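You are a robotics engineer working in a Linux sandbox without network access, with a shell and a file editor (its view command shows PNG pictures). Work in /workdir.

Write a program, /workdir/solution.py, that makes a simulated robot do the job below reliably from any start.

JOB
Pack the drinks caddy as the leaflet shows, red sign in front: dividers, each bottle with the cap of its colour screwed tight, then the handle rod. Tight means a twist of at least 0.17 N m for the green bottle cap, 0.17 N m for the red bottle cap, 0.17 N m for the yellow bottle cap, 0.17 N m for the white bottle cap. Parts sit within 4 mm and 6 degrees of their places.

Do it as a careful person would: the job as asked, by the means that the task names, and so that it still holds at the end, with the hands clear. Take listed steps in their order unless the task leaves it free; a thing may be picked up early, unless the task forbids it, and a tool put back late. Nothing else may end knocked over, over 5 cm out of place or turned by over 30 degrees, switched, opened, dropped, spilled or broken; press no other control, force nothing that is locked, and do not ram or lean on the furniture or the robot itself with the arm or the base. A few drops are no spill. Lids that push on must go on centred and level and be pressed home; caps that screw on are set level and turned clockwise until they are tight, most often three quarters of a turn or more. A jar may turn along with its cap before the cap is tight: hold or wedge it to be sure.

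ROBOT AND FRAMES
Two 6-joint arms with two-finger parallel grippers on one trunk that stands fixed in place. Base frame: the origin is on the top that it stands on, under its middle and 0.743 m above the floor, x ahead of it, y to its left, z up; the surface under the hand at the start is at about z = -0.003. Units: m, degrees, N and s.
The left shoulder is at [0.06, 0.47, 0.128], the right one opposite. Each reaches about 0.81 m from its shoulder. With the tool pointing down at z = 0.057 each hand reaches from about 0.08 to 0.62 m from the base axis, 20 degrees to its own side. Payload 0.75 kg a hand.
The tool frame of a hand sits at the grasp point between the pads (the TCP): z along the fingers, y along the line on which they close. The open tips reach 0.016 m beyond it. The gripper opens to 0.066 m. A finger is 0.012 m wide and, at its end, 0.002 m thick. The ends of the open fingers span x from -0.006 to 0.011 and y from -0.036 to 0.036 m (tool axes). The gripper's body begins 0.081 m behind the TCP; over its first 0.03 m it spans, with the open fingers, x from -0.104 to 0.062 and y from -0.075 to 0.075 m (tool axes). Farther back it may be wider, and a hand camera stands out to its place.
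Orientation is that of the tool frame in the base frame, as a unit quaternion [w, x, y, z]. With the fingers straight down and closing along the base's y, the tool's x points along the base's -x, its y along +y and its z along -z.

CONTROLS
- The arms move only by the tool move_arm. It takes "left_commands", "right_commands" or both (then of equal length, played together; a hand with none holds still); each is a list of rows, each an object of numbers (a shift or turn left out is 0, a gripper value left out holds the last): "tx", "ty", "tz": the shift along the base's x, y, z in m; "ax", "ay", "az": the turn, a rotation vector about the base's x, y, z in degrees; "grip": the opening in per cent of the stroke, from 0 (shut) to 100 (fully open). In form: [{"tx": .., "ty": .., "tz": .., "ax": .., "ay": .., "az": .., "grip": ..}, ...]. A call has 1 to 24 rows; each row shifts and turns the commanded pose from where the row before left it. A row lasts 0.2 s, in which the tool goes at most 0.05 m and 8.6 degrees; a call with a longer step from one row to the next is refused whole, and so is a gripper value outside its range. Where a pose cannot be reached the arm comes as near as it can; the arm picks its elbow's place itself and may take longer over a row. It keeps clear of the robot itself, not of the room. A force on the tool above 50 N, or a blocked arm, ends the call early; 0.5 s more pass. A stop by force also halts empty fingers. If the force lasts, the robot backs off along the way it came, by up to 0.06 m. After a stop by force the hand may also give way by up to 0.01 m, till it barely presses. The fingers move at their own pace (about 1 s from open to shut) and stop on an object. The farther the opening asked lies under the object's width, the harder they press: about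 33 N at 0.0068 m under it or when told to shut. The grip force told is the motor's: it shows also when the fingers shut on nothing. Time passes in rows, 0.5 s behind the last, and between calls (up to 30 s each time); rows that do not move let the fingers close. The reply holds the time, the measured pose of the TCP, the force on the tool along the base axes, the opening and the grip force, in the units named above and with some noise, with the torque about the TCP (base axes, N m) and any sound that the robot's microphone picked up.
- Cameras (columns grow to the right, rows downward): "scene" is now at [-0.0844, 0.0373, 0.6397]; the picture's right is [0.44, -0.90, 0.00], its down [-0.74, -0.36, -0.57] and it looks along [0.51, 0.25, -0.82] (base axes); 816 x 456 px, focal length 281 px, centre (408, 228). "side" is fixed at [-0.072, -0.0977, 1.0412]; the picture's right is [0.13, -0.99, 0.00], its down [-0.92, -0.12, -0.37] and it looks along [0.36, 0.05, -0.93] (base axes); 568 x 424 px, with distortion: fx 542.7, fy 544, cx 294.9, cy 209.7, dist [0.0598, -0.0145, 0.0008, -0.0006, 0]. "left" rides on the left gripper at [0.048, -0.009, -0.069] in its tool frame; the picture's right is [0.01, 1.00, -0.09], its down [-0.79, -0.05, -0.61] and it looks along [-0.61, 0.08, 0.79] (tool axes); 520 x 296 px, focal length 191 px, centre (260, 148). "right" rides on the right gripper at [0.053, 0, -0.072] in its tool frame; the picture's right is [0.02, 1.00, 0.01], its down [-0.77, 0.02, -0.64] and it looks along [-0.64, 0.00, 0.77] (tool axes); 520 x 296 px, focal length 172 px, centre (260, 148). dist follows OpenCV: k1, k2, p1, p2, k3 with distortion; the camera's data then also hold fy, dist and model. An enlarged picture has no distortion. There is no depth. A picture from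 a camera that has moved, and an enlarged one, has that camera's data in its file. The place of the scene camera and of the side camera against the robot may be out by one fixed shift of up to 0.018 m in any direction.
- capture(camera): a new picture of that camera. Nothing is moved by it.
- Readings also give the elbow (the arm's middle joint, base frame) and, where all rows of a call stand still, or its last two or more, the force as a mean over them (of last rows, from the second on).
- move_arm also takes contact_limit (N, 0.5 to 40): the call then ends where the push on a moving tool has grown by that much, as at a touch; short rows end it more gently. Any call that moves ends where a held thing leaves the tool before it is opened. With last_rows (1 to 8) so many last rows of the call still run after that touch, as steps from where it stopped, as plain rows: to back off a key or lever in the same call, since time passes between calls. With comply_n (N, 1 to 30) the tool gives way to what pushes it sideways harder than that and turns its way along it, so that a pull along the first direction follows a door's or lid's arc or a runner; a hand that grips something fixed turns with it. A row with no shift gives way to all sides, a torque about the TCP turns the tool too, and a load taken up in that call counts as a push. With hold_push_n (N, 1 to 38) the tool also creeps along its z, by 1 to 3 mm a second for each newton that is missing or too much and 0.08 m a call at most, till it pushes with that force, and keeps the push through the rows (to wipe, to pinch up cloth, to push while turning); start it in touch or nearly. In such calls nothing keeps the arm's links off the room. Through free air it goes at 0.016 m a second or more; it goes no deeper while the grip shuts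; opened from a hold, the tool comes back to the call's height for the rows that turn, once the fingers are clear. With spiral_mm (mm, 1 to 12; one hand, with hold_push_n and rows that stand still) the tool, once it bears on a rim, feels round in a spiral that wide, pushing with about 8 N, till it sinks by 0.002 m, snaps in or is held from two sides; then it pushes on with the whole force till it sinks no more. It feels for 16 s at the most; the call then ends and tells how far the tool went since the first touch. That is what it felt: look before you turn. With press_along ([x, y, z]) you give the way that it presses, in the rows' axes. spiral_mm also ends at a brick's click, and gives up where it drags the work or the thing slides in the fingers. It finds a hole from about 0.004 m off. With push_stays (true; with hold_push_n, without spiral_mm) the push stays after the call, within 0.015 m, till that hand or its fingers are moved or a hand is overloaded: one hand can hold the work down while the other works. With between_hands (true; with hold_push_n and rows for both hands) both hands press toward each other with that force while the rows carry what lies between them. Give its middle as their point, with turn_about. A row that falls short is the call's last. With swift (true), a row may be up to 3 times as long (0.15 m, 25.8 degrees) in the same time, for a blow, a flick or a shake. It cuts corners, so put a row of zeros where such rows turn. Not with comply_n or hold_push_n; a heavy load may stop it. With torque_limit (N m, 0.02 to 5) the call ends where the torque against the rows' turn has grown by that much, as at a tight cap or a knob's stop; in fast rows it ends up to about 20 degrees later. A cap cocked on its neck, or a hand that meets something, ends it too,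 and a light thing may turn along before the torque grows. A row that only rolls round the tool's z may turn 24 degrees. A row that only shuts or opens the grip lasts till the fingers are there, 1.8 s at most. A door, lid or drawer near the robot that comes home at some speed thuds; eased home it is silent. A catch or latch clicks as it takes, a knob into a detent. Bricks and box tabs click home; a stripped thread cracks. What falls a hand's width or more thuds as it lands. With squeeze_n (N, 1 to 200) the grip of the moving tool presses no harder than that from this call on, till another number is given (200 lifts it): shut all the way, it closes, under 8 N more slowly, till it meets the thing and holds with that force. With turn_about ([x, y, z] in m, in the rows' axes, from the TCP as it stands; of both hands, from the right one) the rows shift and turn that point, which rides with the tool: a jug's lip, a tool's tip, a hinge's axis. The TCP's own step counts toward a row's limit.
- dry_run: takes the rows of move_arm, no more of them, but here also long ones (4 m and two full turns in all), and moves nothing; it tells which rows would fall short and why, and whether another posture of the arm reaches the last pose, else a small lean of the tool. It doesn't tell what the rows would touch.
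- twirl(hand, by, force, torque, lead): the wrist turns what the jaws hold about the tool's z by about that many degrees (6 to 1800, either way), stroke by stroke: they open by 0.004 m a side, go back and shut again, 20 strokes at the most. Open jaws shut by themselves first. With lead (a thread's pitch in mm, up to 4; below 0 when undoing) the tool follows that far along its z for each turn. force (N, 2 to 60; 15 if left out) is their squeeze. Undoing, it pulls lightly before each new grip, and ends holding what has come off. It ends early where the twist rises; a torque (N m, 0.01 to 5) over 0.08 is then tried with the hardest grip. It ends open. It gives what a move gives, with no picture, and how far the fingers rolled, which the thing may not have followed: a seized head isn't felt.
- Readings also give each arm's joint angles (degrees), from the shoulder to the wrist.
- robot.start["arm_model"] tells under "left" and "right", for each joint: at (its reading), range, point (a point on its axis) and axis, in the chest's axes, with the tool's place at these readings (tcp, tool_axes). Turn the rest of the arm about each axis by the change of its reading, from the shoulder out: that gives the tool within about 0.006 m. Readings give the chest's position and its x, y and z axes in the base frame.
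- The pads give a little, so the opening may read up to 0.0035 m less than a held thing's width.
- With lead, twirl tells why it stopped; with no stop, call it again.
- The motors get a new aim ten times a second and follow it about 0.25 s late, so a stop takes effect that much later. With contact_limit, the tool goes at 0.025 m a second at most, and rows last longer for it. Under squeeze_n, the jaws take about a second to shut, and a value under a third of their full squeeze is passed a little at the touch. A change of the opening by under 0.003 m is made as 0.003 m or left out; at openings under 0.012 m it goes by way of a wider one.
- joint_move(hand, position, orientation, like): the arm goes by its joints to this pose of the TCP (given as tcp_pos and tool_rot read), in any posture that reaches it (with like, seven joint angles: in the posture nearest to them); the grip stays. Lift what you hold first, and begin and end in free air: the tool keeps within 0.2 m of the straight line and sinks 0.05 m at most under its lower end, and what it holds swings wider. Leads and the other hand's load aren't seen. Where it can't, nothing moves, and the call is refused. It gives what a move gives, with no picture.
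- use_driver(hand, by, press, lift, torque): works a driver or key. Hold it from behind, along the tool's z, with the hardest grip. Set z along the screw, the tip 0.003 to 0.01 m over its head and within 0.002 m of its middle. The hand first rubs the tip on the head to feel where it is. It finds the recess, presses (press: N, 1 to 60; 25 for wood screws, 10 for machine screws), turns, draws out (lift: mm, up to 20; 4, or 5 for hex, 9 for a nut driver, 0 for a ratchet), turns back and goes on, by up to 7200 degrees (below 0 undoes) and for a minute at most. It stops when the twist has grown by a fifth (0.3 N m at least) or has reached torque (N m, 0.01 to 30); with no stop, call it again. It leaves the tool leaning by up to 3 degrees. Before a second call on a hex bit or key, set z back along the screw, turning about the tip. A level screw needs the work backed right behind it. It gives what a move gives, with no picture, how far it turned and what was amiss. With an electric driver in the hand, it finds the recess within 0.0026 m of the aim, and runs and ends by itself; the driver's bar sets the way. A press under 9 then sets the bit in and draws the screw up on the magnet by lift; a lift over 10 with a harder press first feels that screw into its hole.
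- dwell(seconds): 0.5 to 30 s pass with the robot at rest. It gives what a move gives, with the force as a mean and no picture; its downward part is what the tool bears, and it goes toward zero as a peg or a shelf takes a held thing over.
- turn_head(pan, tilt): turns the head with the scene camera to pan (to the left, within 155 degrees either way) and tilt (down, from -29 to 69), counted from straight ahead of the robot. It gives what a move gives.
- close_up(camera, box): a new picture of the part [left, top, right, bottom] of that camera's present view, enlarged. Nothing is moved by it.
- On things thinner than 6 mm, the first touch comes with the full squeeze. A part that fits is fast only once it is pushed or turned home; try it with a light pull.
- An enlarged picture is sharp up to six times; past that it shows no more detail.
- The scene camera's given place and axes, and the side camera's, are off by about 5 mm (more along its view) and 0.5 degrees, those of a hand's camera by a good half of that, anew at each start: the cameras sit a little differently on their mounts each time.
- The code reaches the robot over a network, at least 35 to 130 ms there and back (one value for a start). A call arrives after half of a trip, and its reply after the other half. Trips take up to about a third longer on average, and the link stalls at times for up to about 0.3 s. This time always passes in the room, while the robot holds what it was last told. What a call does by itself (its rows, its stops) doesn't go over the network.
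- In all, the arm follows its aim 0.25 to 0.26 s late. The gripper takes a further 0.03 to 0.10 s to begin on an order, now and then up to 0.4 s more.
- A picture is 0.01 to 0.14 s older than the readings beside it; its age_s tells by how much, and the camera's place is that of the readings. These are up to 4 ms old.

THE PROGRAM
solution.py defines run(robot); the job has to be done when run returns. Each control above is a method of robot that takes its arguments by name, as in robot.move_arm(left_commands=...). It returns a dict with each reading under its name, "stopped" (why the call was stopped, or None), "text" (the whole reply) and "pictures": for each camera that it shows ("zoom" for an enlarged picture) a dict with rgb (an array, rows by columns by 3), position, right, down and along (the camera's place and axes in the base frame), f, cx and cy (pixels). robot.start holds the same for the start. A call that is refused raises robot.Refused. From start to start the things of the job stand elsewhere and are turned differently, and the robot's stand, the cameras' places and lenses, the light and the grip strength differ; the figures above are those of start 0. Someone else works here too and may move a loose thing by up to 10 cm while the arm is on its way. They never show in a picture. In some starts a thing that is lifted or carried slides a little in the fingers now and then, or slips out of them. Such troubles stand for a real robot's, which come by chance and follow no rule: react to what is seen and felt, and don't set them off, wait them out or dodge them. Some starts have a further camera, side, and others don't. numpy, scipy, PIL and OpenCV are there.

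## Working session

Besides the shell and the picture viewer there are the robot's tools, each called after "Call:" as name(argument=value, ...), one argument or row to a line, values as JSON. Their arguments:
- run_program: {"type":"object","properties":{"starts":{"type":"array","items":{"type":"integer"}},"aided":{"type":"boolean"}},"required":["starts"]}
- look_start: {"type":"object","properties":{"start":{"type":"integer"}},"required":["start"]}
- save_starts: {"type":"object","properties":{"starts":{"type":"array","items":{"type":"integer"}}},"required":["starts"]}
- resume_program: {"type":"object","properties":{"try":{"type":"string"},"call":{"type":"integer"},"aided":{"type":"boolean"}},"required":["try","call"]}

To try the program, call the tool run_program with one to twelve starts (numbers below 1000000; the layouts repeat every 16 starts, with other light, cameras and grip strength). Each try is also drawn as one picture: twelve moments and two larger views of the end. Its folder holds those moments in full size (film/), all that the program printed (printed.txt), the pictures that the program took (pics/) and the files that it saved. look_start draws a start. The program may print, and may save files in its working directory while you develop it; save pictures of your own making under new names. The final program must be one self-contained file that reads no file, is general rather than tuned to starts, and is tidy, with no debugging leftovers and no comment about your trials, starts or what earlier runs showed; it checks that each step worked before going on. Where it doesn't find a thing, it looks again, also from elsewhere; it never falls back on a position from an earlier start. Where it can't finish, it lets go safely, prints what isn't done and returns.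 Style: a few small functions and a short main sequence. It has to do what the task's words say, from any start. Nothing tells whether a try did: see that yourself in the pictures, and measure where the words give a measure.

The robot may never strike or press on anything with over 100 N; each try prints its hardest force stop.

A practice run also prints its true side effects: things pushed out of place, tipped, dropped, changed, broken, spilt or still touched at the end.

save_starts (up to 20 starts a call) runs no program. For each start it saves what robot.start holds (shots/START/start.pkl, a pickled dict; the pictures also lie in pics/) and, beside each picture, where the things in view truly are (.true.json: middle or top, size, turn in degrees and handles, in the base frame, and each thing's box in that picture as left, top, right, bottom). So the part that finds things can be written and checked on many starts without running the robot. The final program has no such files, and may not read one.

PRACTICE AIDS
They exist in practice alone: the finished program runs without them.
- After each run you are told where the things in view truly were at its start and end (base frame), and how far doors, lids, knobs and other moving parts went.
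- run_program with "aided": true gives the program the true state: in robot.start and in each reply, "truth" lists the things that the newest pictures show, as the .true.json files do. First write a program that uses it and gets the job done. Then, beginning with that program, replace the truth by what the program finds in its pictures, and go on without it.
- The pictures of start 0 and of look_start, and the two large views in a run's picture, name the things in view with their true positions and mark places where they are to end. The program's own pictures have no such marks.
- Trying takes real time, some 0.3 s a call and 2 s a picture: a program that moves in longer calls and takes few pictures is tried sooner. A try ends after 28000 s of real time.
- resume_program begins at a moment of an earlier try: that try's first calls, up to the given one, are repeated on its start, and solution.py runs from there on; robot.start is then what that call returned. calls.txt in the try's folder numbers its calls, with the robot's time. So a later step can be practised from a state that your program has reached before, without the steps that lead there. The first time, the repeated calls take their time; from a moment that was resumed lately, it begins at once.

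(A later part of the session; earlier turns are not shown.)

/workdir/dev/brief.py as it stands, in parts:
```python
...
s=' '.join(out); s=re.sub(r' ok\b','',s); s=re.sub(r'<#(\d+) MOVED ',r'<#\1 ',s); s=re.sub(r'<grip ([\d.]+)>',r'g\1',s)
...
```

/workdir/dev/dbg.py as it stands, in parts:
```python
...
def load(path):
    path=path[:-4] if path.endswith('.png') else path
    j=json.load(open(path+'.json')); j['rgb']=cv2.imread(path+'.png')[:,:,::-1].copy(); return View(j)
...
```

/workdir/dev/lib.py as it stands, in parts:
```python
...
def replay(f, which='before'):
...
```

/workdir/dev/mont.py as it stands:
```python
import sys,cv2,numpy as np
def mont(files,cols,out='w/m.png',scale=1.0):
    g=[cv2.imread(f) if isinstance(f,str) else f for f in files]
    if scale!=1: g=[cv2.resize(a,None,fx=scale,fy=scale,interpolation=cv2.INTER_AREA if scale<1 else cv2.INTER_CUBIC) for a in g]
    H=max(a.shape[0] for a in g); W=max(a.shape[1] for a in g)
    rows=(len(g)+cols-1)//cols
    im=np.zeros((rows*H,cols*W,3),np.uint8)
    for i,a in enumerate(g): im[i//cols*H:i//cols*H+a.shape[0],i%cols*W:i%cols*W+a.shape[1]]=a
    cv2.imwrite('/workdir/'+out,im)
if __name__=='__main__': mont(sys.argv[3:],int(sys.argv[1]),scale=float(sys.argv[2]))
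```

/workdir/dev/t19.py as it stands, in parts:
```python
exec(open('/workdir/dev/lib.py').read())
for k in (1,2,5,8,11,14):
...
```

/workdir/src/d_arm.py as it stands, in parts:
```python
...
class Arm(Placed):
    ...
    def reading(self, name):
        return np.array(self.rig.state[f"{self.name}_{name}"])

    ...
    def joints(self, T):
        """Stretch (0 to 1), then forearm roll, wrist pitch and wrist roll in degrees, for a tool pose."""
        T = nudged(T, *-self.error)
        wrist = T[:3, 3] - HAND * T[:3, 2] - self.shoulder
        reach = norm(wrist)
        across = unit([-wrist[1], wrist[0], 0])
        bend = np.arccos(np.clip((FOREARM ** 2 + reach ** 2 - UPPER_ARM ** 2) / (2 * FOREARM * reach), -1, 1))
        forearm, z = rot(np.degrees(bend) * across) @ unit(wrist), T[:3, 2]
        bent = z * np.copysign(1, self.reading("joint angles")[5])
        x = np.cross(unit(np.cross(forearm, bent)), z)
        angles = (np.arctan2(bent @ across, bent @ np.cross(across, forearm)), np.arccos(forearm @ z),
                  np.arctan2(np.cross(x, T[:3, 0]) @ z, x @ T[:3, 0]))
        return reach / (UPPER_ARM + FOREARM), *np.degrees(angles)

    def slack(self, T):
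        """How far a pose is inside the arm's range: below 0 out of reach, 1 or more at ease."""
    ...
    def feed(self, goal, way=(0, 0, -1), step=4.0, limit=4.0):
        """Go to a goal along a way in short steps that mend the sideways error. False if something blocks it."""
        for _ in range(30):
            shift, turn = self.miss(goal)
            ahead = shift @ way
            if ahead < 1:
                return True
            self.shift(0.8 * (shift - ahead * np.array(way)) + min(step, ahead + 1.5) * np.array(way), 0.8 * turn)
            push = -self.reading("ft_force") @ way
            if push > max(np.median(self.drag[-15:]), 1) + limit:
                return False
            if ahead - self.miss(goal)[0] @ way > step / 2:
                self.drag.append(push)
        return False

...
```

Call:
run_program(
  starts=[0,1,2,3],
  aided=true,
)

```text
start 0: the program ran to its end; ended at 198 s after 145 calls; force stops 0; side effects: none; picture: runs/031_start0/film.png
truly, at the start (base frame, m): drinks caddy middle [0.231, -0.067, 0.096], turned -118.0 degrees; long pale divider middle [0.345, 0.263, 0.04], turned -127.0 degrees; short dark divider middle [0.341, 0.192, 0.04], turned 177.0 degrees; cane juice bottle middle [0.503, -0.119, 0.065], turned 55.0 degrees; rose drink bottle middle [0.494, -0.048, 0.065], turned -9.0 degrees; turmeric drink bottle middle [0.416, -0.023, 0.065], turned -97.0 degrees; coconut milk bottle middle [0.413, -0.117, 0.065], turned 61.0 degrees; handle rod middle [0.349, 0.334, 0.025], turned 177.0 degrees; green bottle cap middle [0.314, 0.108, 0.016], turned 149.0 degrees; red bottle cap middle [0.423, 0.136, 0.016], turned 68.0 degrees; yellow bottle cap middle [0.364, 0.12, 0.016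], turned -163.0 degrees; white bottle cap middle [0.254, 0.117, 0.016], turned 6.0 degrees; divider board middle [0.343, 0.228, 0.01], turned -3.0 degrees; bottle tray middle [0.454, -0.08, 0.004], turned -99.0 degrees; packed snack box middle [0.689, 0.19, 0.228], turned -88.0 degrees; packed snack box middle [0.699, 0.188, 0.171], turned -90.0 degrees
truly, at the end (base frame, m): drinks caddy middle [0.174, -0.038, 0.096], turned -166.0 degrees; long pale divider middle [0.359, 0.276, 0.051], turned -129.0 degrees; short dark divider middle [0.341, 0.192, 0.04], turned 177.0 degrees; cane juice bottle middle [0.503, -0.119, 0.065], turned 55.0 degrees; rose drink bottle middle [0.494, -0.048, 0.065], turned -9.0 degrees; turmeric drink bottle middle [0.416, -0.023, 0.065], turned -97.0 degrees; coconut milk bottle middle [0.413, -0.117, 0.065], turned 61.0 degrees; handle rod middle [0.349, 0.334, 0.025], turned 177.0 degrees; green bottle cap middle [0.314, 0.108, 0.016], turned 149.0 degrees; red bottle cap middle [0.423, 0.136, 0.016], turned 68.0 degrees; yellow bottle cap middle [0.364, 0.12, 0.016], turned -163.0 degrees; white bottle cap middle [0.254, 0.117, 0.016], turned 6.0 degrees; divider board middle [0.343, 0.228, 0.01], turned -3.0 degrees; red checked towel middle [0.082, -0.682, 0.019], its own corners [[0.181, -0.636, 0.007], [0.108, -0.709, -0.002], [-0.016, -0.765, -0.002], [0.119, -0.631, 0.016]], 20% lying open

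start 1: the program ran to its end; ended at 1819 s after 1774 calls; force stops 0; side effects: none; picture: runs/031_start1/film.png
truly, at the start (base frame, m): drinks caddy middle [0.206, -0.065, 0.099], turned -76.0 degrees; long pale divider middle [0.256, 0.25, 0.041], turned -47.0 degrees; short dark divider middle [0.27, 0.174, 0.041], turned -178.0 degrees; cane juice bottle middle [0.45, -0.132, 0.066], turned -124.0 degrees; rose drink bottle middle [0.432, -0.022, 0.066], turned 8.0 degrees; turmeric drink bottle middle [0.366, -0.117, 0.066], turned 117.0 degrees; coconut milk bottle middle [0.364, -0.042, 0.066], turned -84.0 degrees; handle rod middle [0.263, 0.323, 0.025], turned -178.0 degrees; green bottle cap middle [0.308, 0.107, 0.015], turned 113.0 degrees; red bottle cap middle [0.252, 0.109, 0.015], turned -36.0 degrees; yellow bottle cap middle [0.192, 0.106, 0.015], turned 157.0 degrees; white bottle cap middle [0.374, 0.1, 0.015], turned -162.0 degrees; bottle tray middle [0.406, -0.09, 0.002], turned -82.0 degrees; divider board middle [0.268, 0.211, 0.009], turned 2.0 degrees; packed snack box middle [0.616, 0.211, 0.23], turned -96.0 degrees; packed snack box middle [0.627, 0.208, 0.17], turned -98.0 degrees
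truly, at the end (base frame, m): drinks caddy middle [0.185, -0.053, 0.099], turned -96.0 degrees; long pale divider middle [0.184, -0.052, 0.038], turned -96.0 degrees; short dark divider middle [0.184, -0.052, 0.038], turned 174.0 degrees; cane juice bottle middle [0.162, -0.016, 0.069], turned -94.0 degrees; rose drink bottle middle [0.154, -0.084, 0.069], turned -97.0 degrees; turmeric drink bottle middle [0.214, -0.019, 0.069], turned -97.0 degrees; coconut milk bottle middle [0.209, -0.087, 0.069], turned 83.0 degrees; handle rod middle [0.187, -0.03, 0.184], turned 84.0 degrees; green bottle cap middle [0.162, -0.016, 0.129], turned 78.0 degrees; red bottle cap middle [0.154, -0.084, 0.129], turned -61.0 degrees; yellow bottle cap middle [0.214, -0.019, 0.129], turned 103.0 degrees; white bottle cap middle [0.209, -0.087, 0.129], turned 4.0 degrees; divider board middle [0.268, 0.212, 0.009], turned 2.0 degrees

start 2: the program ran to its end; ended at 877 s after 981 calls; force stops 0; side effects: none; picture: runs/031_start2/film.png
truly, at the start (base frame, m): drinks caddy middle [0.189, -0.062, 0.089], turned -85.0 degrees; long pale divider middle [0.262, 0.282, 0.034], turned 177.0 degrees; short dark divider middle [0.264, 0.192, 0.034], turned 74.0 degrees; cane juice bottle middle [0.369, -0.019, 0.058], turned -98.0 degrees; rose drink bottle middle [0.411, -0.107, 0.058], turned -123.0 degrees; turmeric drink bottle middle [0.43, -0.035, 0.058], turned 15.0 degrees; coconut milk bottle middle [0.351, -0.1, 0.058], turned -97.0 degrees; handle rod middle [0.268, 0.336, 0.018], turned 175.0 degrees; green bottle cap middle [0.336, 0.138, 0.01], turned 173.0 degrees; red bottle cap middle [0.164, 0.118, 0.01], turned -10.0 degrees; yellow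 bottle cap middle [0.221, 0.127, 0.01], turned 142.0 degrees; white bottle cap middle [0.275, 0.122, 0.01], turned -66.0 degrees; divider board middle [0.258, 0.23, 0.004], turned -5.0 degrees; bottle tray middle [0.396, -0.064, -0.003], turned -97.0 degrees; leaflet middle [0.625, -0.197, 0.12], turned -88.0 degrees; packed snack box middle [0.594, 0.236, 0.213], turned -81.0 degrees
truly, at the end (base frame, m): drinks caddy middle [0.252, -0.101, 0.089], turned -99.0 degrees; long pale divider middle [0.252, -0.1, 0.031], turned 81.0 degrees; short dark divider middle [0.252, -0.101, 0.031], turned -9.0 degrees; cane juice bottle middle [0.233, -0.063, 0.06], turned -96.0 degrees; rose drink bottle middle [0.36, -0.28, 0.011], turned 31.0 degrees; turmeric drink bottle middle [0.432, -0.036, 0.058], turned 14.0 degrees; coconut milk bottle middle [0.354, -0.1, 0.058], turned -97.0 degrees; handle rod middle [0.268, 0.336, 0.018], turned 175.0 degrees; green bottle cap middle [0.336, 0.138, 0.01], turned 173.0 degrees; red bottle cap middle [0.164, 0.118, 0.01], turned -10.0 degrees; yellow bottle cap middle [0.221, 0.127, 0.01], turned 142.0 degrees; white bottle cap middle [0.275, 0.122, 0.01], turned -66.0 degrees; divider board middle [0.258, 0.23, 0.004], turned -5.0 degrees

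start 3: the program ran to its end; ended at 425 s after 459 calls; force stops 0; side effects: none; picture: runs/031_start3/film.png
truly, at the start (base frame, m): drinks caddy middle [0.187, -0.064, 0.101], turned -112.0 degrees; long pale divider middle [0.318, 0.244, 0.043], turned -146.0 degrees; short dark divider middle [0.311, 0.169, 0.043], turned 75.0 degrees; cane juice bottle middle [0.458, -0.074, 0.068], turned -7.0 degrees; rose drink bottle middle [0.342, -0.13, 0.068], turned 112.0 degrees; turmeric drink bottle middle [0.363, -0.047, 0.068], turned -143.0 degrees; coconut milk bottle middle [0.428, -0.15, 0.068], turned 130.0 degrees; handle rod middle [0.31, 0.316, 0.027], turned 175.0 degrees; green bottle cap middle [0.391, 0.135, 0.017], turned -135.0 degrees; red bottle cap middle [0.207, 0.113, 0.017], turned 113.0 degrees; yellow bottle cap middle [0.267, 0.074, 0.017], turned 172.0 degrees; white bottle cap middle [0.321, 0.09, 0.017], turned 0.0 degrees; divider board middle [0.301, 0.204, 0.011], turned -5.0 degrees; packed snack box middle [0.643, 0.174, 0.22], turned -92.0 degrees; bottle tray middle [0.403, -0.091, 0.004], turned -99.0 degrees; packed snack box middle [0.654, 0.171, 0.168], turned -95.0 degrees
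truly, at the end (base frame, m): drinks caddy middle [0.173, -0.216, 0.101], turned -92.0 degrees; long pale divider middle [0.173, -0.215, 0.04], turned 88.0 degrees; short dark divider middle [0.33, 0.099, 0.03], turned 83.0 degrees; cane juice bottle middle [0.458, -0.074, 0.068], turned -7.0 degrees; rose drink bottle middle [0.342, -0.13, 0.068], turned 112.0 degrees; turmeric drink bottle middle [0.363, -0.047, 0.068], turned -143.0 degrees; coconut milk bottle middle [0.428, -0.15, 0.068], turned 130.0 degrees; handle rod middle [0.31, 0.316, 0.027], turned 175.0 degrees; green bottle cap middle [0.391, 0.135, 0.017], turned -135.0 degrees; red bottle cap middle [0.207, 0.113, 0.017], turned 113.0 degrees; yellow bottle cap middle [0.264, 0.072, 0.017], turned 170.0 degrees; white bottle cap middle [0.321, 0.089, 0.017], turned 0.0 degrees; divider board middle [0.301, 0.204, 0.011], turned -5.0 degrees
```

```bash
cd /workdir; for s in 0 3; do echo == $s; python3 dev/brief.py runs/031_start$s/log.txt | cut -c1-900; done; grep -n "Trouble\|Stopped\|MOVED\|SOUND" runs/031_start{0,3}/log.txt | cut -c1-170
```

```text
== 0
v2:.59 v3:.58 ALL0.57 chr1.15 chr1.15 v4:.59 chr1.21 v5:.63 g8.3 v7:.58 ALL0.57/.58 v9:.59 ALL0.58/.59 BLOCK(-3.6,F12.7) <#49 caddy -1 -14 0 -2 0> <#56 v10 caddy [183 -53 4] -92 moved [ -1 -13 0] [ 0 -0 -1] ([0.188, -0.066, 0.096], -92.0)> DONE est [ 0. 0. 99.4 0. ] true [-0. 0. 99. 0.] tilt 0 47s |1 57
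 chl0.54 v11:.91 chl0.18 v12:.78 g3.9 v14:.69/.74!-1,-0,0,-0t5 v16:.66/.79 v18:.66/.74 v20:.65/.73 v22:.65/.76 v24:.65/.78 v26:.68/.79!-1,-1,0,-1t3 <#111 caddy -27 7 0 -18 0> <#114 caddy 13 20 0 -56 0> BLOCK(-6.9,F6.4) v28:.33 ALL0.36/.50!46,-6,1,-90t8 <Trouble: the caddy is not as expected.> <#120 v29 caddy [172 -26 4] -90 moved [-11 24 -0] [0 0 1] ([0.174, -0.038, 0.096], -166.0)> <Trouble: the caddy cannot be found.> <#123 v30 caddy [167 -24 3] -90 moved [-4 2 -0] [1 0 0] ([0.174, -0.038, 0.096], -166.0)> <Trouble: the caddy cannot be found.> <#126 v31 caddy [170 -24 2] -88 moved [ 3 -0 -1] [ 0 -0 1] ([0.174, -0.038, 0.096], -166.0)> <Trouble: the caddy cannot be found.> <#129 v32 caddy [169 -24 2] -88 moved [-0 0 0] [-0 0 0] ([0.174, -0.038, 0.096], -166.0)> <Trouble: the caddy cannot be found.> <Stopped: giving up on the long divider. Not done: insert divider (long divider), insert 
== 3
v2:.59 v3:.55 ALL0.55 chl0.01 chr1.16 chr1.16 v4:.58 ALL0.57 chr1.21 v5:.60 g7.6 v7:.59 ALL0.58/.59!0,0,-2,0t1 v9:.60/.60 BLOCK(-5.0,F6.0) <#54 v10 caddy [184 -40 11] -89 moved [-0 -0 -0] [-0 -0 0] ([0.193, -0.039, 0.101], -89.0)> DONE est [ 0. -0. 104.5 0. ] true [ -0. 0. 104. 0.] tilt 0 43s |1 55
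 chl0.86 v11:.76 chl0.91 v12:.79 g4.0 v14:.61/.73 v16:.65/.74 v18:.65/.67 v20:.64/.73 v22:.64/.74 v24:.65/.77 v26:.65/.77 v28:.65/.74 v30:.64/.75 v32:.61 DONE est [-0.6 0.0 44.3 -0.1] true [ 0. 0. 43. 0.] tilt 0 63s |2 119
 chl0.65 v33:.77 chl0.68 v34:.85 g4.0 v36:.66/.64 v38:.66/.65 v40:.66/.66!0,-2,1,0t1 v42:.66/.66!0,-1,2,-0t2 BLOCK(-13.8,F8.3) v44:.64/.75!-0,-1,2,-0t3 <Trouble: the short divider is stuck.> <#177 v45 caddy [184 -38 11] -89 moved [-0 2 -0] [ 0 -0 0] ([0.192, -0.036, 0.101], -89.0)> <#182 caddy 1 -55 0 -3 0> v47:.60/.60!1,0,1,-0t5 <#185 caddy 2 -16 0 -1 0> <#214 caddy 0 -4 1 1 0> BLOCK(12.2,F0.2) v49:.60/.66 <#223 caddy -1 -4 0 0 0> <#229 caddy -1 -4 -1 0 0> <#238 caddy -1 -5 0 1 0> <#244 caddy -1 -4 0 0 0> BLOCK(-4.4,F2.3) v51:.63/.71 v53:.63/.70 <#255 caddy 0 -4 0 0 0> v55:.57/.73 <#263 caddy -1 -4 0 0 0> <#270 caddy 0 -4 0 0 0> <#277 caddy -1 -4 0 0 0> v57:.58 ALL0.57/.61!5,-3,4,1t2 <#285 caddy 0 -4 0 0 0> <#292 caddy -1 -4 0 0 0> BLOCK(-12.7,F6.9) v59:.60 ALL0.58/.53!6,-3,5,2t2 <#321 caddy 0 -4 0 0 0> BLOCK(14.8,F-12.3) v61:.58 ALL0.57/.57!8,-4,5,3t2 BLOCK(-13.4,F13.1) v63:.58 ALL0.56
runs/031_start0/log.txt:20:   #49 MOVED caddy -1 -14 0 -2 0
runs/031_start0/log.txt:43:   #111 MOVED caddy -27 7 0 -18 0
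runs/031_start0/log.txt:44:   #114 MOVED caddy 13 20 0 -56 0
runs/031_start0/log.txt:47:Trouble: the caddy is not as expected.
runs/031_start0/log.txt:49:Trouble: the caddy cannot be found.
runs/031_start0/log.txt:51:Trouble: the caddy cannot be found.
runs/031_start0/log.txt:53:Trouble: the caddy cannot be found.
runs/031_start0/log.txt:55:Trouble: the caddy cannot be found.
runs/031_start0/log.txt:56:Stopped: giving up on the long divider. Not done: insert divider (long divider), insert divider (short divider), insert bottle (green bottle), 
runs/031_start3/log.txt:65:Trouble: the short divider is stuck.
runs/031_start3/log.txt:67:   #182 MOVED caddy 1 -55 0 -3 0
runs/031_start3/log.txt:69:   #185 MOVED caddy 2 -16 0 -1 0
runs/031_start3/log.txt:70:   #214 MOVED caddy 0 -4 1 1 0
runs/031_start3/log.txt:73:   #223 MOVED caddy -1 -4 0 0 0
runs/031_start3/log.txt:74:   #229 MOVED caddy -1 -4 -1 0 0
runs/031_start3/log.txt:75:   #238 MOVED caddy -1 -5 0 1 0
runs/031_start3/log.txt:76:   #244 MOVED caddy -1 -4 0 0 0
runs/031_start3/log.txt:81:   #255 MOVED caddy 0 -4 0 0 0
runs/031_start3/log.txt:84:   #263 MOVED caddy -1 -4 0 0 0
runs/031_start3/log.txt:85:   #270 MOVED caddy 0 -4 0 0 0
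runs/031_start3/log.txt:86:   #277 MOVED caddy -1 -4 0 0 0
runs/031_start3/log.txt:89:   #285 MOVED caddy 0 -4 0 0 0
runs/031_start3/log.txt:90:   #292 MOVED caddy -1 -4 0 0 0
runs/031_start3/log.txt:93:   #321 MOVED caddy 0 -4 0 0 0
runs/031_start3/log.txt:98:   #343 MOVED caddy -3 -3 0 -2 0
runs/031_start3/log.txt:99:   #367 MOVED caddy -6 -12 0 1 0
runs/031_start3/log.txt:102:   #373 MOVED caddy -2 -3 0 -1 0
runs/031_start3/log.txt:105:   #379 MOVED caddy -2 -4 0 0 0
runs/031_start3/log.txt:106:   #381 MOVED caddy 0 -5 0 0 0
runs/031_start3/log.txt:107:   #383 MOVED caddy -1 -5 0 0 0
runs/031_start3/log.txt:108:   #387 MOVED caddy -1 -6 0 0 0
runs/031_start3/log.txt:109:   #390 MOVED caddy 0 -5 0 0 0
runs/031_start3/log.txt:110:   #395 MOVED caddy 0 -4 0 1 0
runs/031_start3/log.txt:111:   #400 MOVED caddy -1 -5 0 0 0
runs/031_start3/log.txt:112:   #406 MOVED caddy 0 -4 0 0 0
runs/031_start3/log.txt:115:Trouble: the short divider is stuck.
runs/031_start3/log.txt:118:Trouble: the caddy is not as expected.
runs/031_start3/log.txt:121:Trouble: the caddy is not as expected.
runs/031_start3/log.txt:124:Trouble: the caddy is not as expected.
runs/031_start3/log.txt:125:Stopped: giving up on the short divider. Not done: insert divider (short divider), insert bottle (green bottle), insert bottle (red bottle), i
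runs/031_start3/log.txt:126:   #448 MOVED yellow cap 1 0 1 0 5
runs/031_start3/log.txt:128:   #449 MOVED short divider 2 -2 -6 -3 8
runs/031_start3/log.txt:129:   #449 MOVED yellow cap -4 -2 -1 0 -5
runs/031_start3/log.txt:130:   #450 MOVED short divider 28 -16 -23 11 74
```

```bash
cd /workdir; sed 's/  */ /g' runs/031_start0/log.txt | sed -n '12,46p' | cut -c1-420; echo; sed 's/  */ /g' runs/031_start3/log.txt | sed -n '48,66p' | cut -c1-400
```

```text
choose caddy 1.21 right at [ 66.03 0. 183.58] z [ 0. 0. -1.] x [-1. 0. 0.] 0.0s
#22 v5 look right caddy 0.63 corr [ 1.82 -2.02 -0.13] [0.44 0.41 0.63] 0s
 #27 feed True 0.2,0.7,-25.0 F4.1 | 0.4,0.6,-19.1 F3.7 | -0.5,0.2,-13.1 F2.9 | 0.0,-0.4,-7.5 F3.5 | 0.1,-0.3,-0.7 F3.0 turn [-0.03 0.05 0.06]
grip 8.3
#34 v7 look right caddy 0.58 ALL0.57 load 0.58 est [-0. -0. 99.41 0. ] true [ 0. 0. 101. 0.] tilt 1 corr [ 1.31 -2.91 -4.18] [ 0.23 -0.07 -0.24] 2s
 #38 feed True 0.1,1.8,-15.0 F2.2 | 0.9,-0.7,-10.2 F1.1 | 0.7,0.2,-6.3 F1.9 | 0.7,0.5,-0.8 F2.3 turn [ 0.15 -0.11 -0.17]
#40 v9 look right caddy 0.59 ALL0.58 load 0.59 est [ 0. 0. 99.41 0. ] true [ 0. 0. 99. 0.] tilt 0 corr [-0.43 0.25 0.74] [-0.17 0.22 -0.22] 3s
 #47 feed False 1.0,0.7,-15.2 F1.7 | 0.2,0.5,-10.9 F1.9 | -1.2,0.1,-6.8 F1.3 | -1.8,-0.6,-3.6 F3.7 | -1.9,-0.7,-3.6 F3.0 | -2.0,-1.3,-3.6 F4.7 | -2.0,-2.2,-3.6 F12.7 turn [-0.73 0.25 0.14]
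 #49 MOVED caddy -1 -14 0 -2 0
#56 v10 caddy [183.9 -53.25 4.75] -92.0 moved [ -1.1 -13.25 0.23] [ 0.4 -0.03 -1.98] ([0.188, -0.066, 0.096], -92.0)
DONE est [ 0. 0. 99.41 0. ] true [-0. 0. 99. 0.] tilt 0 47s
CHECKPOINT 1 57 time 80.3
choose long divider 0.54 left at [-13.21 0. 57.91] z [ 0. 0. -1.] x [-0.03 -1. -0.01] 0.8s
#62 v11 look left long divider 0.91 corr [ 11.18 15.26 -11.5 ] [ 0.09 1.6 -1.95] 1s
choose long divider 0.18 left at [-13.21 0. 57.91] z [ 0.07 -0. -1. ] x [-0.03 -1. 0.06] 0.7s
#65 v12 look left long divider 0.78 corr [ 1.24 -3.19 0.74] [-0.07 0.55 -0.41] 1s
 #70 feed True 1.3,4.2,-19.1 F3.3 | 1.0,1.2,-13.5 F2.9 | 0.2,0.8,-8.3 F2.6 | -0.3,-0.5,-1.3 F2.8 | -0.9,-1.1,2.2 F2.4 turn [-0.13 0.37 -0.59]
grip 3.9
#78 v14 look left caddy 0.69 load 0.74 est [ -2.18 -41.14 127.15 46.66] true [ -1.57 -41.08 127. 47. ] tilt 5 corr [-13.23 -14.65 5.33] [ 0.87 -3.37 1.8 ] 1s
 #83 feed True 28.6,-12.3,12.6 F-7.7 | 20.9,-10.8,3.4 F-8.0 | 13.5,-9.3,-1.2 F-0.6 | 6.8,-2.9,-10.2 F7.3 | 0.8,1.0,-2.7 F7.2 turn [ 0.25 0. -0.18]
#85 v16 look left caddy 0.66 load 0.79 est [ 1.63 -1.57 135.08 45.55] true [ 1.07 -1.96 134. 45. ] tilt 0 corr [-1.49 -0.84 0.67] [ 0.58 -0.21 0.22] 1s
 #86 feed True -2.0,0.3,4.8 F2.1 turn [-1.11 -0.18 -2.93]
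#88 v18 look left caddy 0.66 load 0.74 est [ -0. 1.91 120.08 32.7 ] true [ -1.07 1.96 119. 33. ] tilt 1 corr [ 0.03 0.98 -0.75] [ 0.03 0.31 -0.2 ] 1s
 #88 feed True turn [ -1.19 -0.35 -11.69]
#90 v20 look left caddy 0.65 load 0.73 est [ -0.32 1.73 119.71 32.64] true [ -1.07 1.96 119. 33. ] tilt 1 corr [-0.04 0.14 -0.06] [-0.06 0.04 0.02] 1s
 #93 feed True -1.4,-6.9,-14.1 F0.5 | 0.2,-4.9,2.2 F-0.8 turn [ -2.25 -0.5 -23.34]
#95 v22 look left caddy 0.65 load 0.76 est [ -3.89 0.91 111.79 35.02] true [ -4.03 0.86 111. 35. ] tilt 2 corr [0.5 0.27 0.22] [ 0.01 -0.11 -0.28] 1s
 #98 feed True -2.9,-14.1,-13.9 F0.5 | 0.9,-7.1,5.0 F1.8 turn [ -2.4 0.03 -28.55]
#100 v24 look left caddy 0.65 load 0.78 est [ -5.05 -0.85 103.9 31.82] true [ -4.96 -1.17 103. 32. ] tilt 2 corr [-0.42 -0.15 -0.31] [ 0.05 -0.03 0.02] 1s
 #106 feed True -0.3,-12.8,-21.2 F0.8 | 0.7,-5.5,-2.1 F0.8 | -0.7,-14.6,-14.8 F0.6 | 0.3,-7.4,3.0 F-1.4 turn [ -2.72 -0.2 -30.76]
#108 v26 look left caddy 0.68 load 0.79 est [-4.56 0.35 89.36 30.29] true [-4.03 0.86 89. 31. ] tilt 3 corr [ 0.06 0.51 -0.13] [-0.07 -0.18 -0.01] 1s
 #111 MOVED caddy -27 7 0 -18 0
 #114 MOVED caddy 13 20 0 -56 0
 #114 feed False -0.2,-13.3,-21.2 F0.4 | 0.5,-4.7,-10.2 F0.7 | 0.8,-11.5,-14.4 F0.8 | -0.0,-5.2,-6.9 F6.4 turn [ -2.14 -0.03 -31.96]
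#116 v28 look left caddy 0.33 ALL0.36 load 0.50 est [37.43 18.87 87.51 16.39] true [ -8.26 24.73 87. -74. ] tilt 8 corr [ 3.06 -4.54 -1.06] [ 2.03 1.12 -4.58] 2s

DONE est [-0.67 0.05 44.31 -0.13] true [ 0. 0. 43. 0.] tilt 0 63s
CHECKPOINT 2 119 time 129.1
choose short divider 0.65 left at [-32.06 0. 60.91] z [ 0.21 -0. -0.98] x [0.98 0.01 0.21] 0.9s
#125 v33 look left short divider 0.77 corr [-1.1 1.51 -1. ] [-1.49 0.12 1.02] 1s
choose short divider 0.68 left at [-32.06 0. 60.91] z [ 0.21 -0. -0.98] x [0.98 0.01 0.21] 0.9s
#129 v34 look left short divider 0.85 corr [ 0.17 1.12 -0.47] [-0.58 0.07 0.59] 1s
 #134 feed True 0.6,7.8,-21.8 F3.6 | 2.0,4.0,-13.8 F1.2 | -0.6,2.6,-11.1 F2.1 | 0.7,0.9,-5.9 F2.4 | 0.1,0.1,0.1 F2.7 turn [-0.02 -0.13 0.26]
grip 4.0
#144 v36 look left caddy 0.66 load 0.64 est [ -1.21 3.8 134.81 88.64] true [ -0.93 4.02 135. 89. ] tilt 2 corr [ 2.23 -0.55 -1.62] [ 2.35 -0.64 -1.16] 1s
 #152 feed True -1.8,-0.4,-24.1 F1.2 | -0.9,-0.1,-19.1 F1.3 | -0.9,-0.6,-14.8 F1.1 | -1.1,-1.2,-11.0 F0.8 | 1.0,0.6,-7.8 F1.2 | 0.9,0.1,-3.2 F1.6 | 0.7,0.1,-3.1 F1.5 | 0.6,0.6,-0.9 F1.0 turn [ 0.46 -0.05 -0.02]
#154 v38 look left caddy 0.66 load 0.65 est [ 0.65 -0.71 108.38 -89.75] true [ 1. -0.02 108. -90. ] tilt 1 corr [ 0.38 -0.07 0.05] [ 0.04 -0.06 0.31] 1s
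 #159 feed True 0.5,0.5,-11.1 F0.1 | -0.1,-1.4,-10.7 F0.2 | -0.9,-1.2,-4.5 F-1.7 | -0.9,1.9,-4.0 F3.7 | -0.8,1.1,-0.9 F1.5 turn [ 0.25 -0.18 -0.31]
#161 v40 look left caddy 0.66 load 0.66 est [ 1.3 0.03 98.7 -89.67] true [ 1.03 1.98 98. -90. ] tilt 1 corr [-0.11 -0.07 0.23] [0.04 0.05 0.02] 1s
 #165 feed True 0.0,-0.0,-12.3 F2.4 | 0.2,0.1,-8.7 F2.1 | 1.6,0.3,-3.9 F2.3 | 1.7,0.6,0.3 F2.7 turn [ 0.11 -0.09 0.21]
#167 v42 look left caddy 0.66 load 0.66 est [ 0.42 -0.94 84.04 89.98] true [ 0. 0. 82. -90.] tilt 2 corr [0.19 0.17 0.55] [ 0.13 -0.02 0.25] 1s
 #172 feed False 0.2,-0.3,-34.1 F1.9 | -0.2,-0.4,-28.2 F1.8 | 0.2,-0.2,-21.7 F2.9 | 0.3,0.6,-18.5 F5.3 | 0.7,1.2,-13.8 F8.3 turn [0.2 0.13 0.33]
#174 v44 look left caddy 0.64 load 0.75 est [ 0.94 0.28 59. 89.8 ] true [ 1.02 0.98 57. -90. ] tilt 3 corr [-0.03 -0.32 0.38] [-0.14 -0. 0.19] 1s
Trouble: the short divider is stuck.
#177 v45 caddy [184.41 -38.48 11.74] -89.6 moved [-0.26 2.01 -0.13] [ 0.19 -0.08 0.05] ([0.192, -0.036, 0.101], -89.0)
```

```bash
cd /workdir/runs; python3 ../dev/mont.py 2 0.75 031_start0/v02[5678]* 031_start3/v04[34]*
```

```text
(no output)
```

View /workdir/w/m.png

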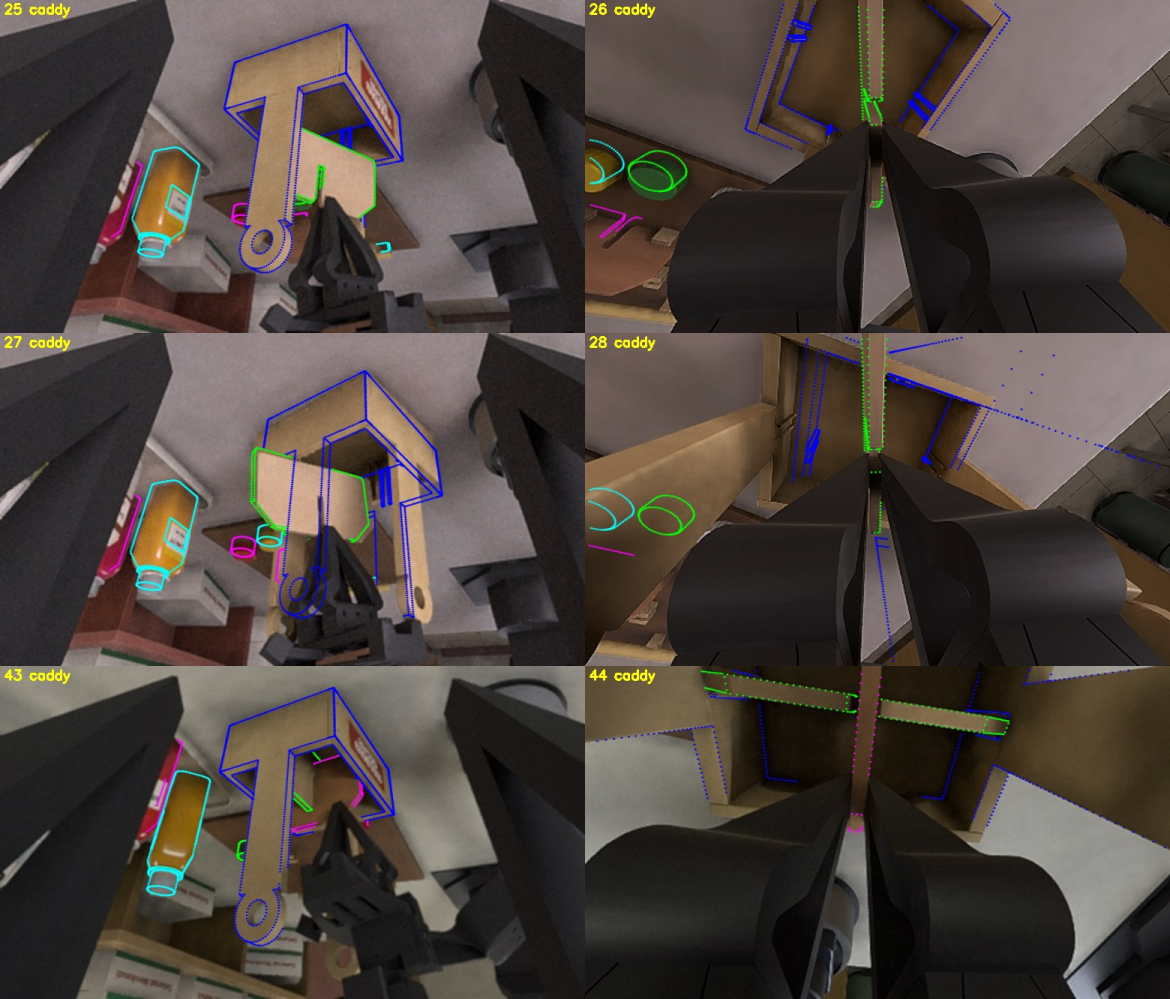

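```bash
cd /workdir; cat > dev/t20.py <<'E'
exec(open('/workdir/dev/lib.py').read())
d0=sys.argv[1]
for k in sys.argv[2:]:
    rig,arm,part,views,d=replay(f'/workdir/runs/{d0}/k{int(k):03d}.pkl','after')
    print(k,arm.name,arm.reading('joint angles'),'model',np.round(arm.joints(arm.T),2),'slack %.2f'%arm.slack(arm.T),'pos',arm.read[:3,3]*1000,'z',arm.read[:3,2],'x',arm.read[:3,0],'F',arm.reading('ft_force'))
E
python3 dev/t20.py 031_start0 14 16 18 22 24 26; python3 dev/t20.py 031_start3 14 16 20 24 26 44; echo == 1;  python3 dev/brief.py runs/031_start1/log.txt | cut -c1-420 | sed 's/v[0-9]*:\.[0-9]*\(\/\.[0-9]*\)\? //g'
```

```text
14 left [  83.1   33.9    0.    51.9   -2.6   90.7 -142.5] model [  0.94   2.58  90.59 142.56] slack 0.80 pos [132.1 -53.3 166.7] z [ 0.05 -0.06 -1.  ] x [ 0.7  -0.71  0.08] F [-1.4 11.1 -4.2]
16 left [  78.5   30.8    0.    56.3   -1.6   83.8 -148. ] model [  0.92   1.55  83.88 148.03] slack 1.00 pos [172.3 -54.1 173. ] z [ 0.06 -0.15 -0.99] x [ 0.68 -0.71  0.15] F [-2.6  9.9 -3.6]
18 left [  76.5   30.9    0.    58.7    1.5   81.7 -162.8] model [  0.92  -1.5   81.73 162.74] slack 0.26 pos [179.8 -51.8 159.3] z [ 0.01 -0.15 -0.99] x [ 0.51 -0.85  0.14] F [  3.  -11.7   2. ]
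22 left [  76.7   31.     0.    60.     1.2   81.2 -159.8] model [  0.91  -1.24  81.17 159.85] slack 0.41 pos [178.1 -49.2 151.3] z [ 0.01 -0.14 -0.99] x [ 0.55 -0.83  0.12] F [ 2.  -7.7 -0.9]
24 left [  76.5   30.6    0.    62.3    1.8   79.5 -163.7] model [  0.9   -1.76  79.48 163.58] slack 0.22 pos [177.5 -46.9 143.3] z [ 0.   -0.14 -0.99] x [ 0.5  -0.86  0.12] F [  3.4 -12.3   1.7]
26 left [  76.2   31.     0.    64.2    2.2   77.5 -165.1] model [  0.89  -2.31  77.57 165.15] slack 0.14 pos [179.1 -46.1 129.2] z [-0.01 -0.13 -0.99] x [ 0.49 -0.87  0.11] F [ 2.4 -6.9 -1.4]
14 left [79.6 30.5  0.  57.5 -8.6 81.3 30.4] model [  0.92   8.66  81.3  -30.49] slack 1.09 pos [186.5 -56.3 172.6] z [ 0.18 -0.16 -0.97] x [-0.63  0.74 -0.23] F [-2.1 10.2 -2.5]
16 left [77.9 35.9  0.  49.  -9.8 83.5 30. ] model [  0.95   9.8   83.37 -29.94] slack 0.65 pos [211.  -73.6 170.3] z [ 0.21 -0.16 -0.96] x [-0.64  0.72 -0.26] F [-3.4 11.5 -4.3]
20 left [77.8 37.4  0.  50.3 -6.2 80.7  7.9] model [ 0.94  6.16 80.67 -8.04] slack 0.71 pos [200.9 -82.2 148.3] z [ 0.15 -0.18 -0.97] x [-0.32  0.92 -0.21] F [  2.1 -11.9   2.9]
24 left [77.8 36.6  0.  53.  -2.7 78.  -8.5] model [ 0.93  2.65 78.16  8.41] slack 0.84 pos [189.1 -84.8 140.3] z [ 0.09 -0.2  -0.98] x [-0.05  0.98 -0.2 ] F [  4.  -13.9   1. ]
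26 left [ 77.5  35.6   0.   57.   -1.5  74.3 -15.6] model [ 0.92  1.49 74.24 15.64] slack 1.07 pos [187.5 -83.6 129.6] z [ 0.07 -0.22 -0.97] x [ 0.07  0.97 -0.21] F [  2.3 -11.3   1.1]
44 left [ 85.6  35.9   0.   64.6 -14.5  77.1 -95.3] model [ 0.89 14.5  77.19 95.31] slack 1.41 pos [149.7 -53.2  88.3] z [ 0.25 -0.03 -0.97] x [ 0.97 -0.06  0.25] F [-0.7 -1.2  8.3]
== 1
chl0.22 chr1.17 chr1.17 chr1.21 g8.9 <#41 STOP> <Trouble: stopped in row 5 (right hand): the held thing left the tool; the commanded pose is now the measured one.> chl0.19 chr1.17 chr1.17 chr1.21 g8.9 v15:.68/.68!0,0,-5,0t4 BLOCK(-4.9,F9.2) <#90 v18 caddy [184 -38 -1 ] -89 moved [-0 1 -0] [ 0 -0 0] ([0.182, -0.047, 0.099], -90.0)> DONE est [ 0. 0.
 chl0.84 chl0.87 g4.0 v22:.66/.76!0,0,0,1t4 DONE est [ 0.5 0.3 43.6 -0.2] true [ 1. 1. 43. 0.] tilt 0 63s |2 154
 chl0.69 chl0.88 g4.0 DONE est [ 0.6 -0.4 43.5 89.7] true [ 1. 0. 43. -90.] tilt 0 61s |3 216
 chr1.11 chr1.11 chr1.15 g25.7 v60:.75/.59!0,0,-1,0t3 DONE est [-33.7 -27.6 74.3 -2.4] true [-35. -27. 74. -1.] tilt 0 70s |4 287
 chr0.63 chr0.56 chr0.60 g26.2 v74:.72/.66!-1,-0,0,0t3 v84:.75/.58!-0,1,2,-1t1 DONE est [ 34.3 -28.4 74.7 -2.6] true [ 35. -29. 74. -1.] tilt 0 63s |5 354
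 chr1.11 chr1.11 ALL0.56 chr1.15 ALL0.54 g26.5 DONE est [-33.7 28.7 74.3 -2.0] true [-34. 29. 74. -1.] tilt 0 61s |6 420
 chr1.07 chr1.07 chr1.15 g25.7 BLOCK(-0.9,F11.1) DONE est [31.2 27.9 74.7 -1.4 ] true [31. 29. 74. -1.] tilt 0 66s |7 481
 chl0.68 chl0.73 g34.0 v122:.71/.81!-2,1,-2,67t3 DONE est [-34.0 -26.5 141.3 -0.4] true [-33. -27. 142. -67.] tilt 0 61s |8 534
 chl0.60 chl0.63 g34.0 v136:.71/.66!-0,-0,-0,37t4 BLOCK(-3.1,F9.6) BLOCK(-2.6,F11.5) DONE est [ 33.3 -28.5 141.7 11.6] true [ 34. -29. 142. -23.] tilt 0 74s |9 588
 chl0.68 chl0.74 g34.0 DONE est [-34.3 28.7 141.9 -16.4] true [-33. 29. 142. -39.] tilt 0 69s |10 640
 chl0.58 chl0.53 g33.8 v166:.64/.54!0,-0,1,-18t3 v168:.65/.53!-1,-0,1,-19t3 v170:.71/.56!-0,0,1,-18t5 BLOCK(-2.7,F7.1) BLOCK(-2.5,F9.2) v172:.77/.56!-0,0,2,-18t6 <#698 white cap 0 0 -1 0 -6> DONE est [ 29.7 27.2 141.5 24.0] true [ 30.5 28.5 142. 43. ] tilt 0 104s |11 702
 chl1.21 chl1.21 g31.8 chr0.66 chr0.81 r10:.19 r2.5:.18 r2.5:.26 r2.5:.21 r2.5:.26 r2.5:.13 r2.5:.15 r2.5:.22 r2.5:.38 r0:.34 r0:.36 r0:.33 DONE est [-34.7 -26.6 134.3 7.1] true [-34.5 -26.6 134. -7. ] tilt 0 277s |12 922
 chl1.21 chl1.21 g31.8 chr0.46 chr0.57 r10:.14 r2.5:.13 r2.5:.18 r2.5:.19 r2.5:.19 r2.5:.19 r2.5:.23 <#1111 caddy 0 -4 0 -1 0> r2.5:.21 r2.5:.17 r2.5:.26 r2.5:.24 r2.5:.32 r0:.28 r0:.28 r0:.24 r2.5:.60 r0:.58 r0:.54 r0:.54 DONE est [ 34.2 -28.3 133.9 -1.5] true [ 34.0 -28.8 134. 35. ] tilt 0 259s |13 1136
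 chl1.21 chl1.21 g31.8 chr0.83 chr0.96 r10:.13 r10:.21 r2.5:.23 r2.5:.41 r0:.38 r0:.37 r0:.43 DONE est [-30.9 28.7 134.9 2.4] true [-30.0 29.9 134. 20. ] tilt 0 304s |14 1341
 chl1.21 chl1.21 g31.8 chr0.93 chr1.05 r10:.23 r2.5:.38 r0:.48 r0:.23 r0:.12 r2.5:.23 r2.5:.62 r0:.40 r0:.41 r0:.37 DONE est [ 30.9 31.3 135.7 0.1] true [ 30.8 32.2 134. -81. ] tilt 0 416s |15 1566
 DONE est [-34.2 -27.1 74.3 1.7] true [-34.2 -26.4 74. 2. ] tilt 0 7s |16 1573
 DONE est [ 33.7 -28.0 74.2 -0.3] true [ 35.0 -27.6 74. -1. ] tilt 0 2s |17 1575
 chr0.86 chr1.08 g33.8 DONE est [-34.9 25.7 74.3 -2.6] true [-35.9 26.5 74. -1. ] tilt 0 30s |18 1602
 chr1.01 chr0.99 g34.0 DONE est [31.7 28.4 73.5 -3.7] true [31.1 28.2 74. -1. ] tilt 0 36s |19 1636
 chl0.91 chl0.96 g12.5 v238:.69/.77!15,-0,1,0t6 v240:.69/.77!16,0,0,-0t1 v242:.69/.80!17,0,0,-0t1 v244:.71/.81!18,0,0,0t1 v246:.71/.81!18,0,0,0t1 v248:.71/.74!18,0,1,-0t1 v250:.71/.75!18,1,1,-0t1 v252:.73/.69!19,1,-1,0t1 v254:.72/.69!19,1,-1,0t1 v256:.72/.63!19,1,-1,0t1 v258:.72/.62!18,1,-1,0t1 v260:.72/.65!17,1,1,0t2 <#1713 rod 0 2 -3 0 7> chl0.59 chl0.58 g12.7 v266:.68/.55!20,0,3
```

```bash
cd /workdir; python3 dev/brief.py runs/031_start2/log.txt | sed 's/v[0-9]*:\.[0-9]*\(\/\.[0-9]*\)\? //g' | cut -c1-800; grep -n "Trouble\|Stopped\|SOUND\|CHECKP" runs/031_start2/log.txt | cut -c1-150;  python3 dev/brief.py runs/031_start1/log.txt "1713 MOVED" | cut -c1-900; python3 -c "
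import pickle; s=pickle.load(open('shots/0/start.pkl','rb')); print(s['arm_model']['left']['range'])"
```

```text
chl0.82 chr1.17 chr1.17 chr1.21 g8.8 v7:.70/.70!0,0,-8,0t7 BLOCK(-8.9,F8.2) <#47 caddy -4 -28 11 4 11> <#48 caddy 1 -13 -6 0 -7> <#49 caddy 1 -7 -5 0 -4> <#53 v10 caddy [183 -87 7] -85 moved [ -1 -47 0] [-0 -0 4] ([0.179, -0.084, 0.089], -85.0)> <Trouble: the caddy does not face the front.> <#55 v11 caddy [183 -87 7] -85 moved [-0 0 0 ] [-0 0 -0 ] ([0.179, -0.084, 0.089], -85.0)> chl0.26 chr1.17 chr1.17 chr1.21 g8.5 BLOCK(-7.4,F10.2) <#89 caddy 0 4 0 1 0> <#90 caddy 0 -21 6 1 6> <#91 caddy 0 -10 -6 0 -6> <#96 v18 caddy [186 -65 7] -88 moved [ 1 -25 -0] [-0 -0 1] ([0.181, -0.062, 0.089], -88.0)> DONE est [ 0. 0. 98.8 0. ] true [ 0. 0. 99. 0.] tilt 0 87s |1 97
 chl0.56 chl0.62 g3.8 DONE est [ 0.0 0.5 41.2 -0.1] true [ 0.0 1. 41. 0. ] tilt 0 64s |2 158
 chl0.63 chl0.82 g3.8 DONE est [ 0.0 0.4 40.9 -89.8] true [ 0.0 1. 41. -90. ] tilt 0 57s |3 215
 chr1.11 chr1.11 ALL0.58 chr1.15 g25.6 BLOCK(0.4,F8.7) DONE est [-31.4 -26.9 70.7 -2.4 ] true [-32.8 -24.8 70. -1. ] tilt 0 69s |4 281
 chr1.10 chr1.10 chr1.14 ALL0.53 g25.6 v74:.71/.47!1,-3,1,62t1 v76:.71/.52!3,-2,1,61t2 v78:.72/.51!4,-1,-0,60t2 v80:.72/.49!1,-3,-0,60t3 BLOCK(-6.2,F10.7) v82:.72/.50!3,-1,-1,65t5 v84:.70/.49!3,-1,0,64t3 v86:.71/.52!1,-2,-1,63t2 v88:.72/.50!3,-1,-0,62t5 BLOCK(-6.8,F7.5) v90:.71/.47!2,-2,-1,62t4 v92:.70/.50!3,0,-0,67t4 v96:.73/.52!1,-2,-1,66t6 BLOCK(-6.9,F6.6) v98:.73/.50!1,-2,-2,64t6 v100:.70/.51!1,-2,-1,63t5 v102:.70/.50!0,-2,-1,62t5 v104:.72/.50!2,-2,-1,61t5 BLOCK(-6.5,F11.7) v106:.71/.50!3,-2,-0,61t5 <Trouble: the red bottle does not go in.> <#402 v107 caddy [187 -66 7] -88 moved [0 0 0] [ 0 0 -0] ([0.182, -0.062, 0.089], -88.0)> v109:.74/.50!-4,-3,-3,65t3 v111:.72/.49!-4,-3,-3,65t8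 v113:.73/.53!-1,-2,0,63t8 v115:.72/.51!0,-2,1,62t2 BLOCK(-7.9,F7.9) v117:.71/.50!-0,-2,1,62t3 v119:.71/.5
25:Trouble: the caddy does not face the front.
44:CHECKPOINT 1 97 time 115.0
70:CHECKPOINT 2 158 time 168.8
88:CHECKPOINT 3 215 time 223.6
109:CHECKPOINT 4 281 time 290.7
151:Trouble: the red bottle does not go in.
187:Trouble: the red bottle does not go in.
223:Trouble: the red bottle does not go in.
258:Trouble: the red bottle does not go in.
298:Trouble: the red bottle does not go in.
299:Stopped: giving up on the red bottle. Not done: insert bottle (red bottle), insert bottle (yellow bottle), insert bottle (white bottle), set on (g
<1713 MOVED rod 0 2 -3 0 7> chl0.59 v262:.64 chl0.58 v264:.66 g12.7 v266:.68/.55!20,0,3,0t9 v268:.68/.60!16,-0,-0,0t8 v270:.67/.70!15,-1,1,0t10 v272:.67/.76!16,-2,1,1t9 v274:.67/.78!17,-2,0,2t8 <#1757 caddy 1 -1 0 -3 0> v276:.65/.69!16,-0,-1,1t8 <#1764 rod 1 6 0 0 7> v278:.71 DONE est [ -0.0 -0.5 189.0 1.4] true [-23.0 -0.4 189. 0. ] tilt 12 143s |20 1767
[[-175.0, 175.0], [-104.0, 70.0], [0.0, 0.0], [2.0, 178.0], [-175.0, 175.0], [-105.0, 126.0], [-175.0, 175.0]]
```

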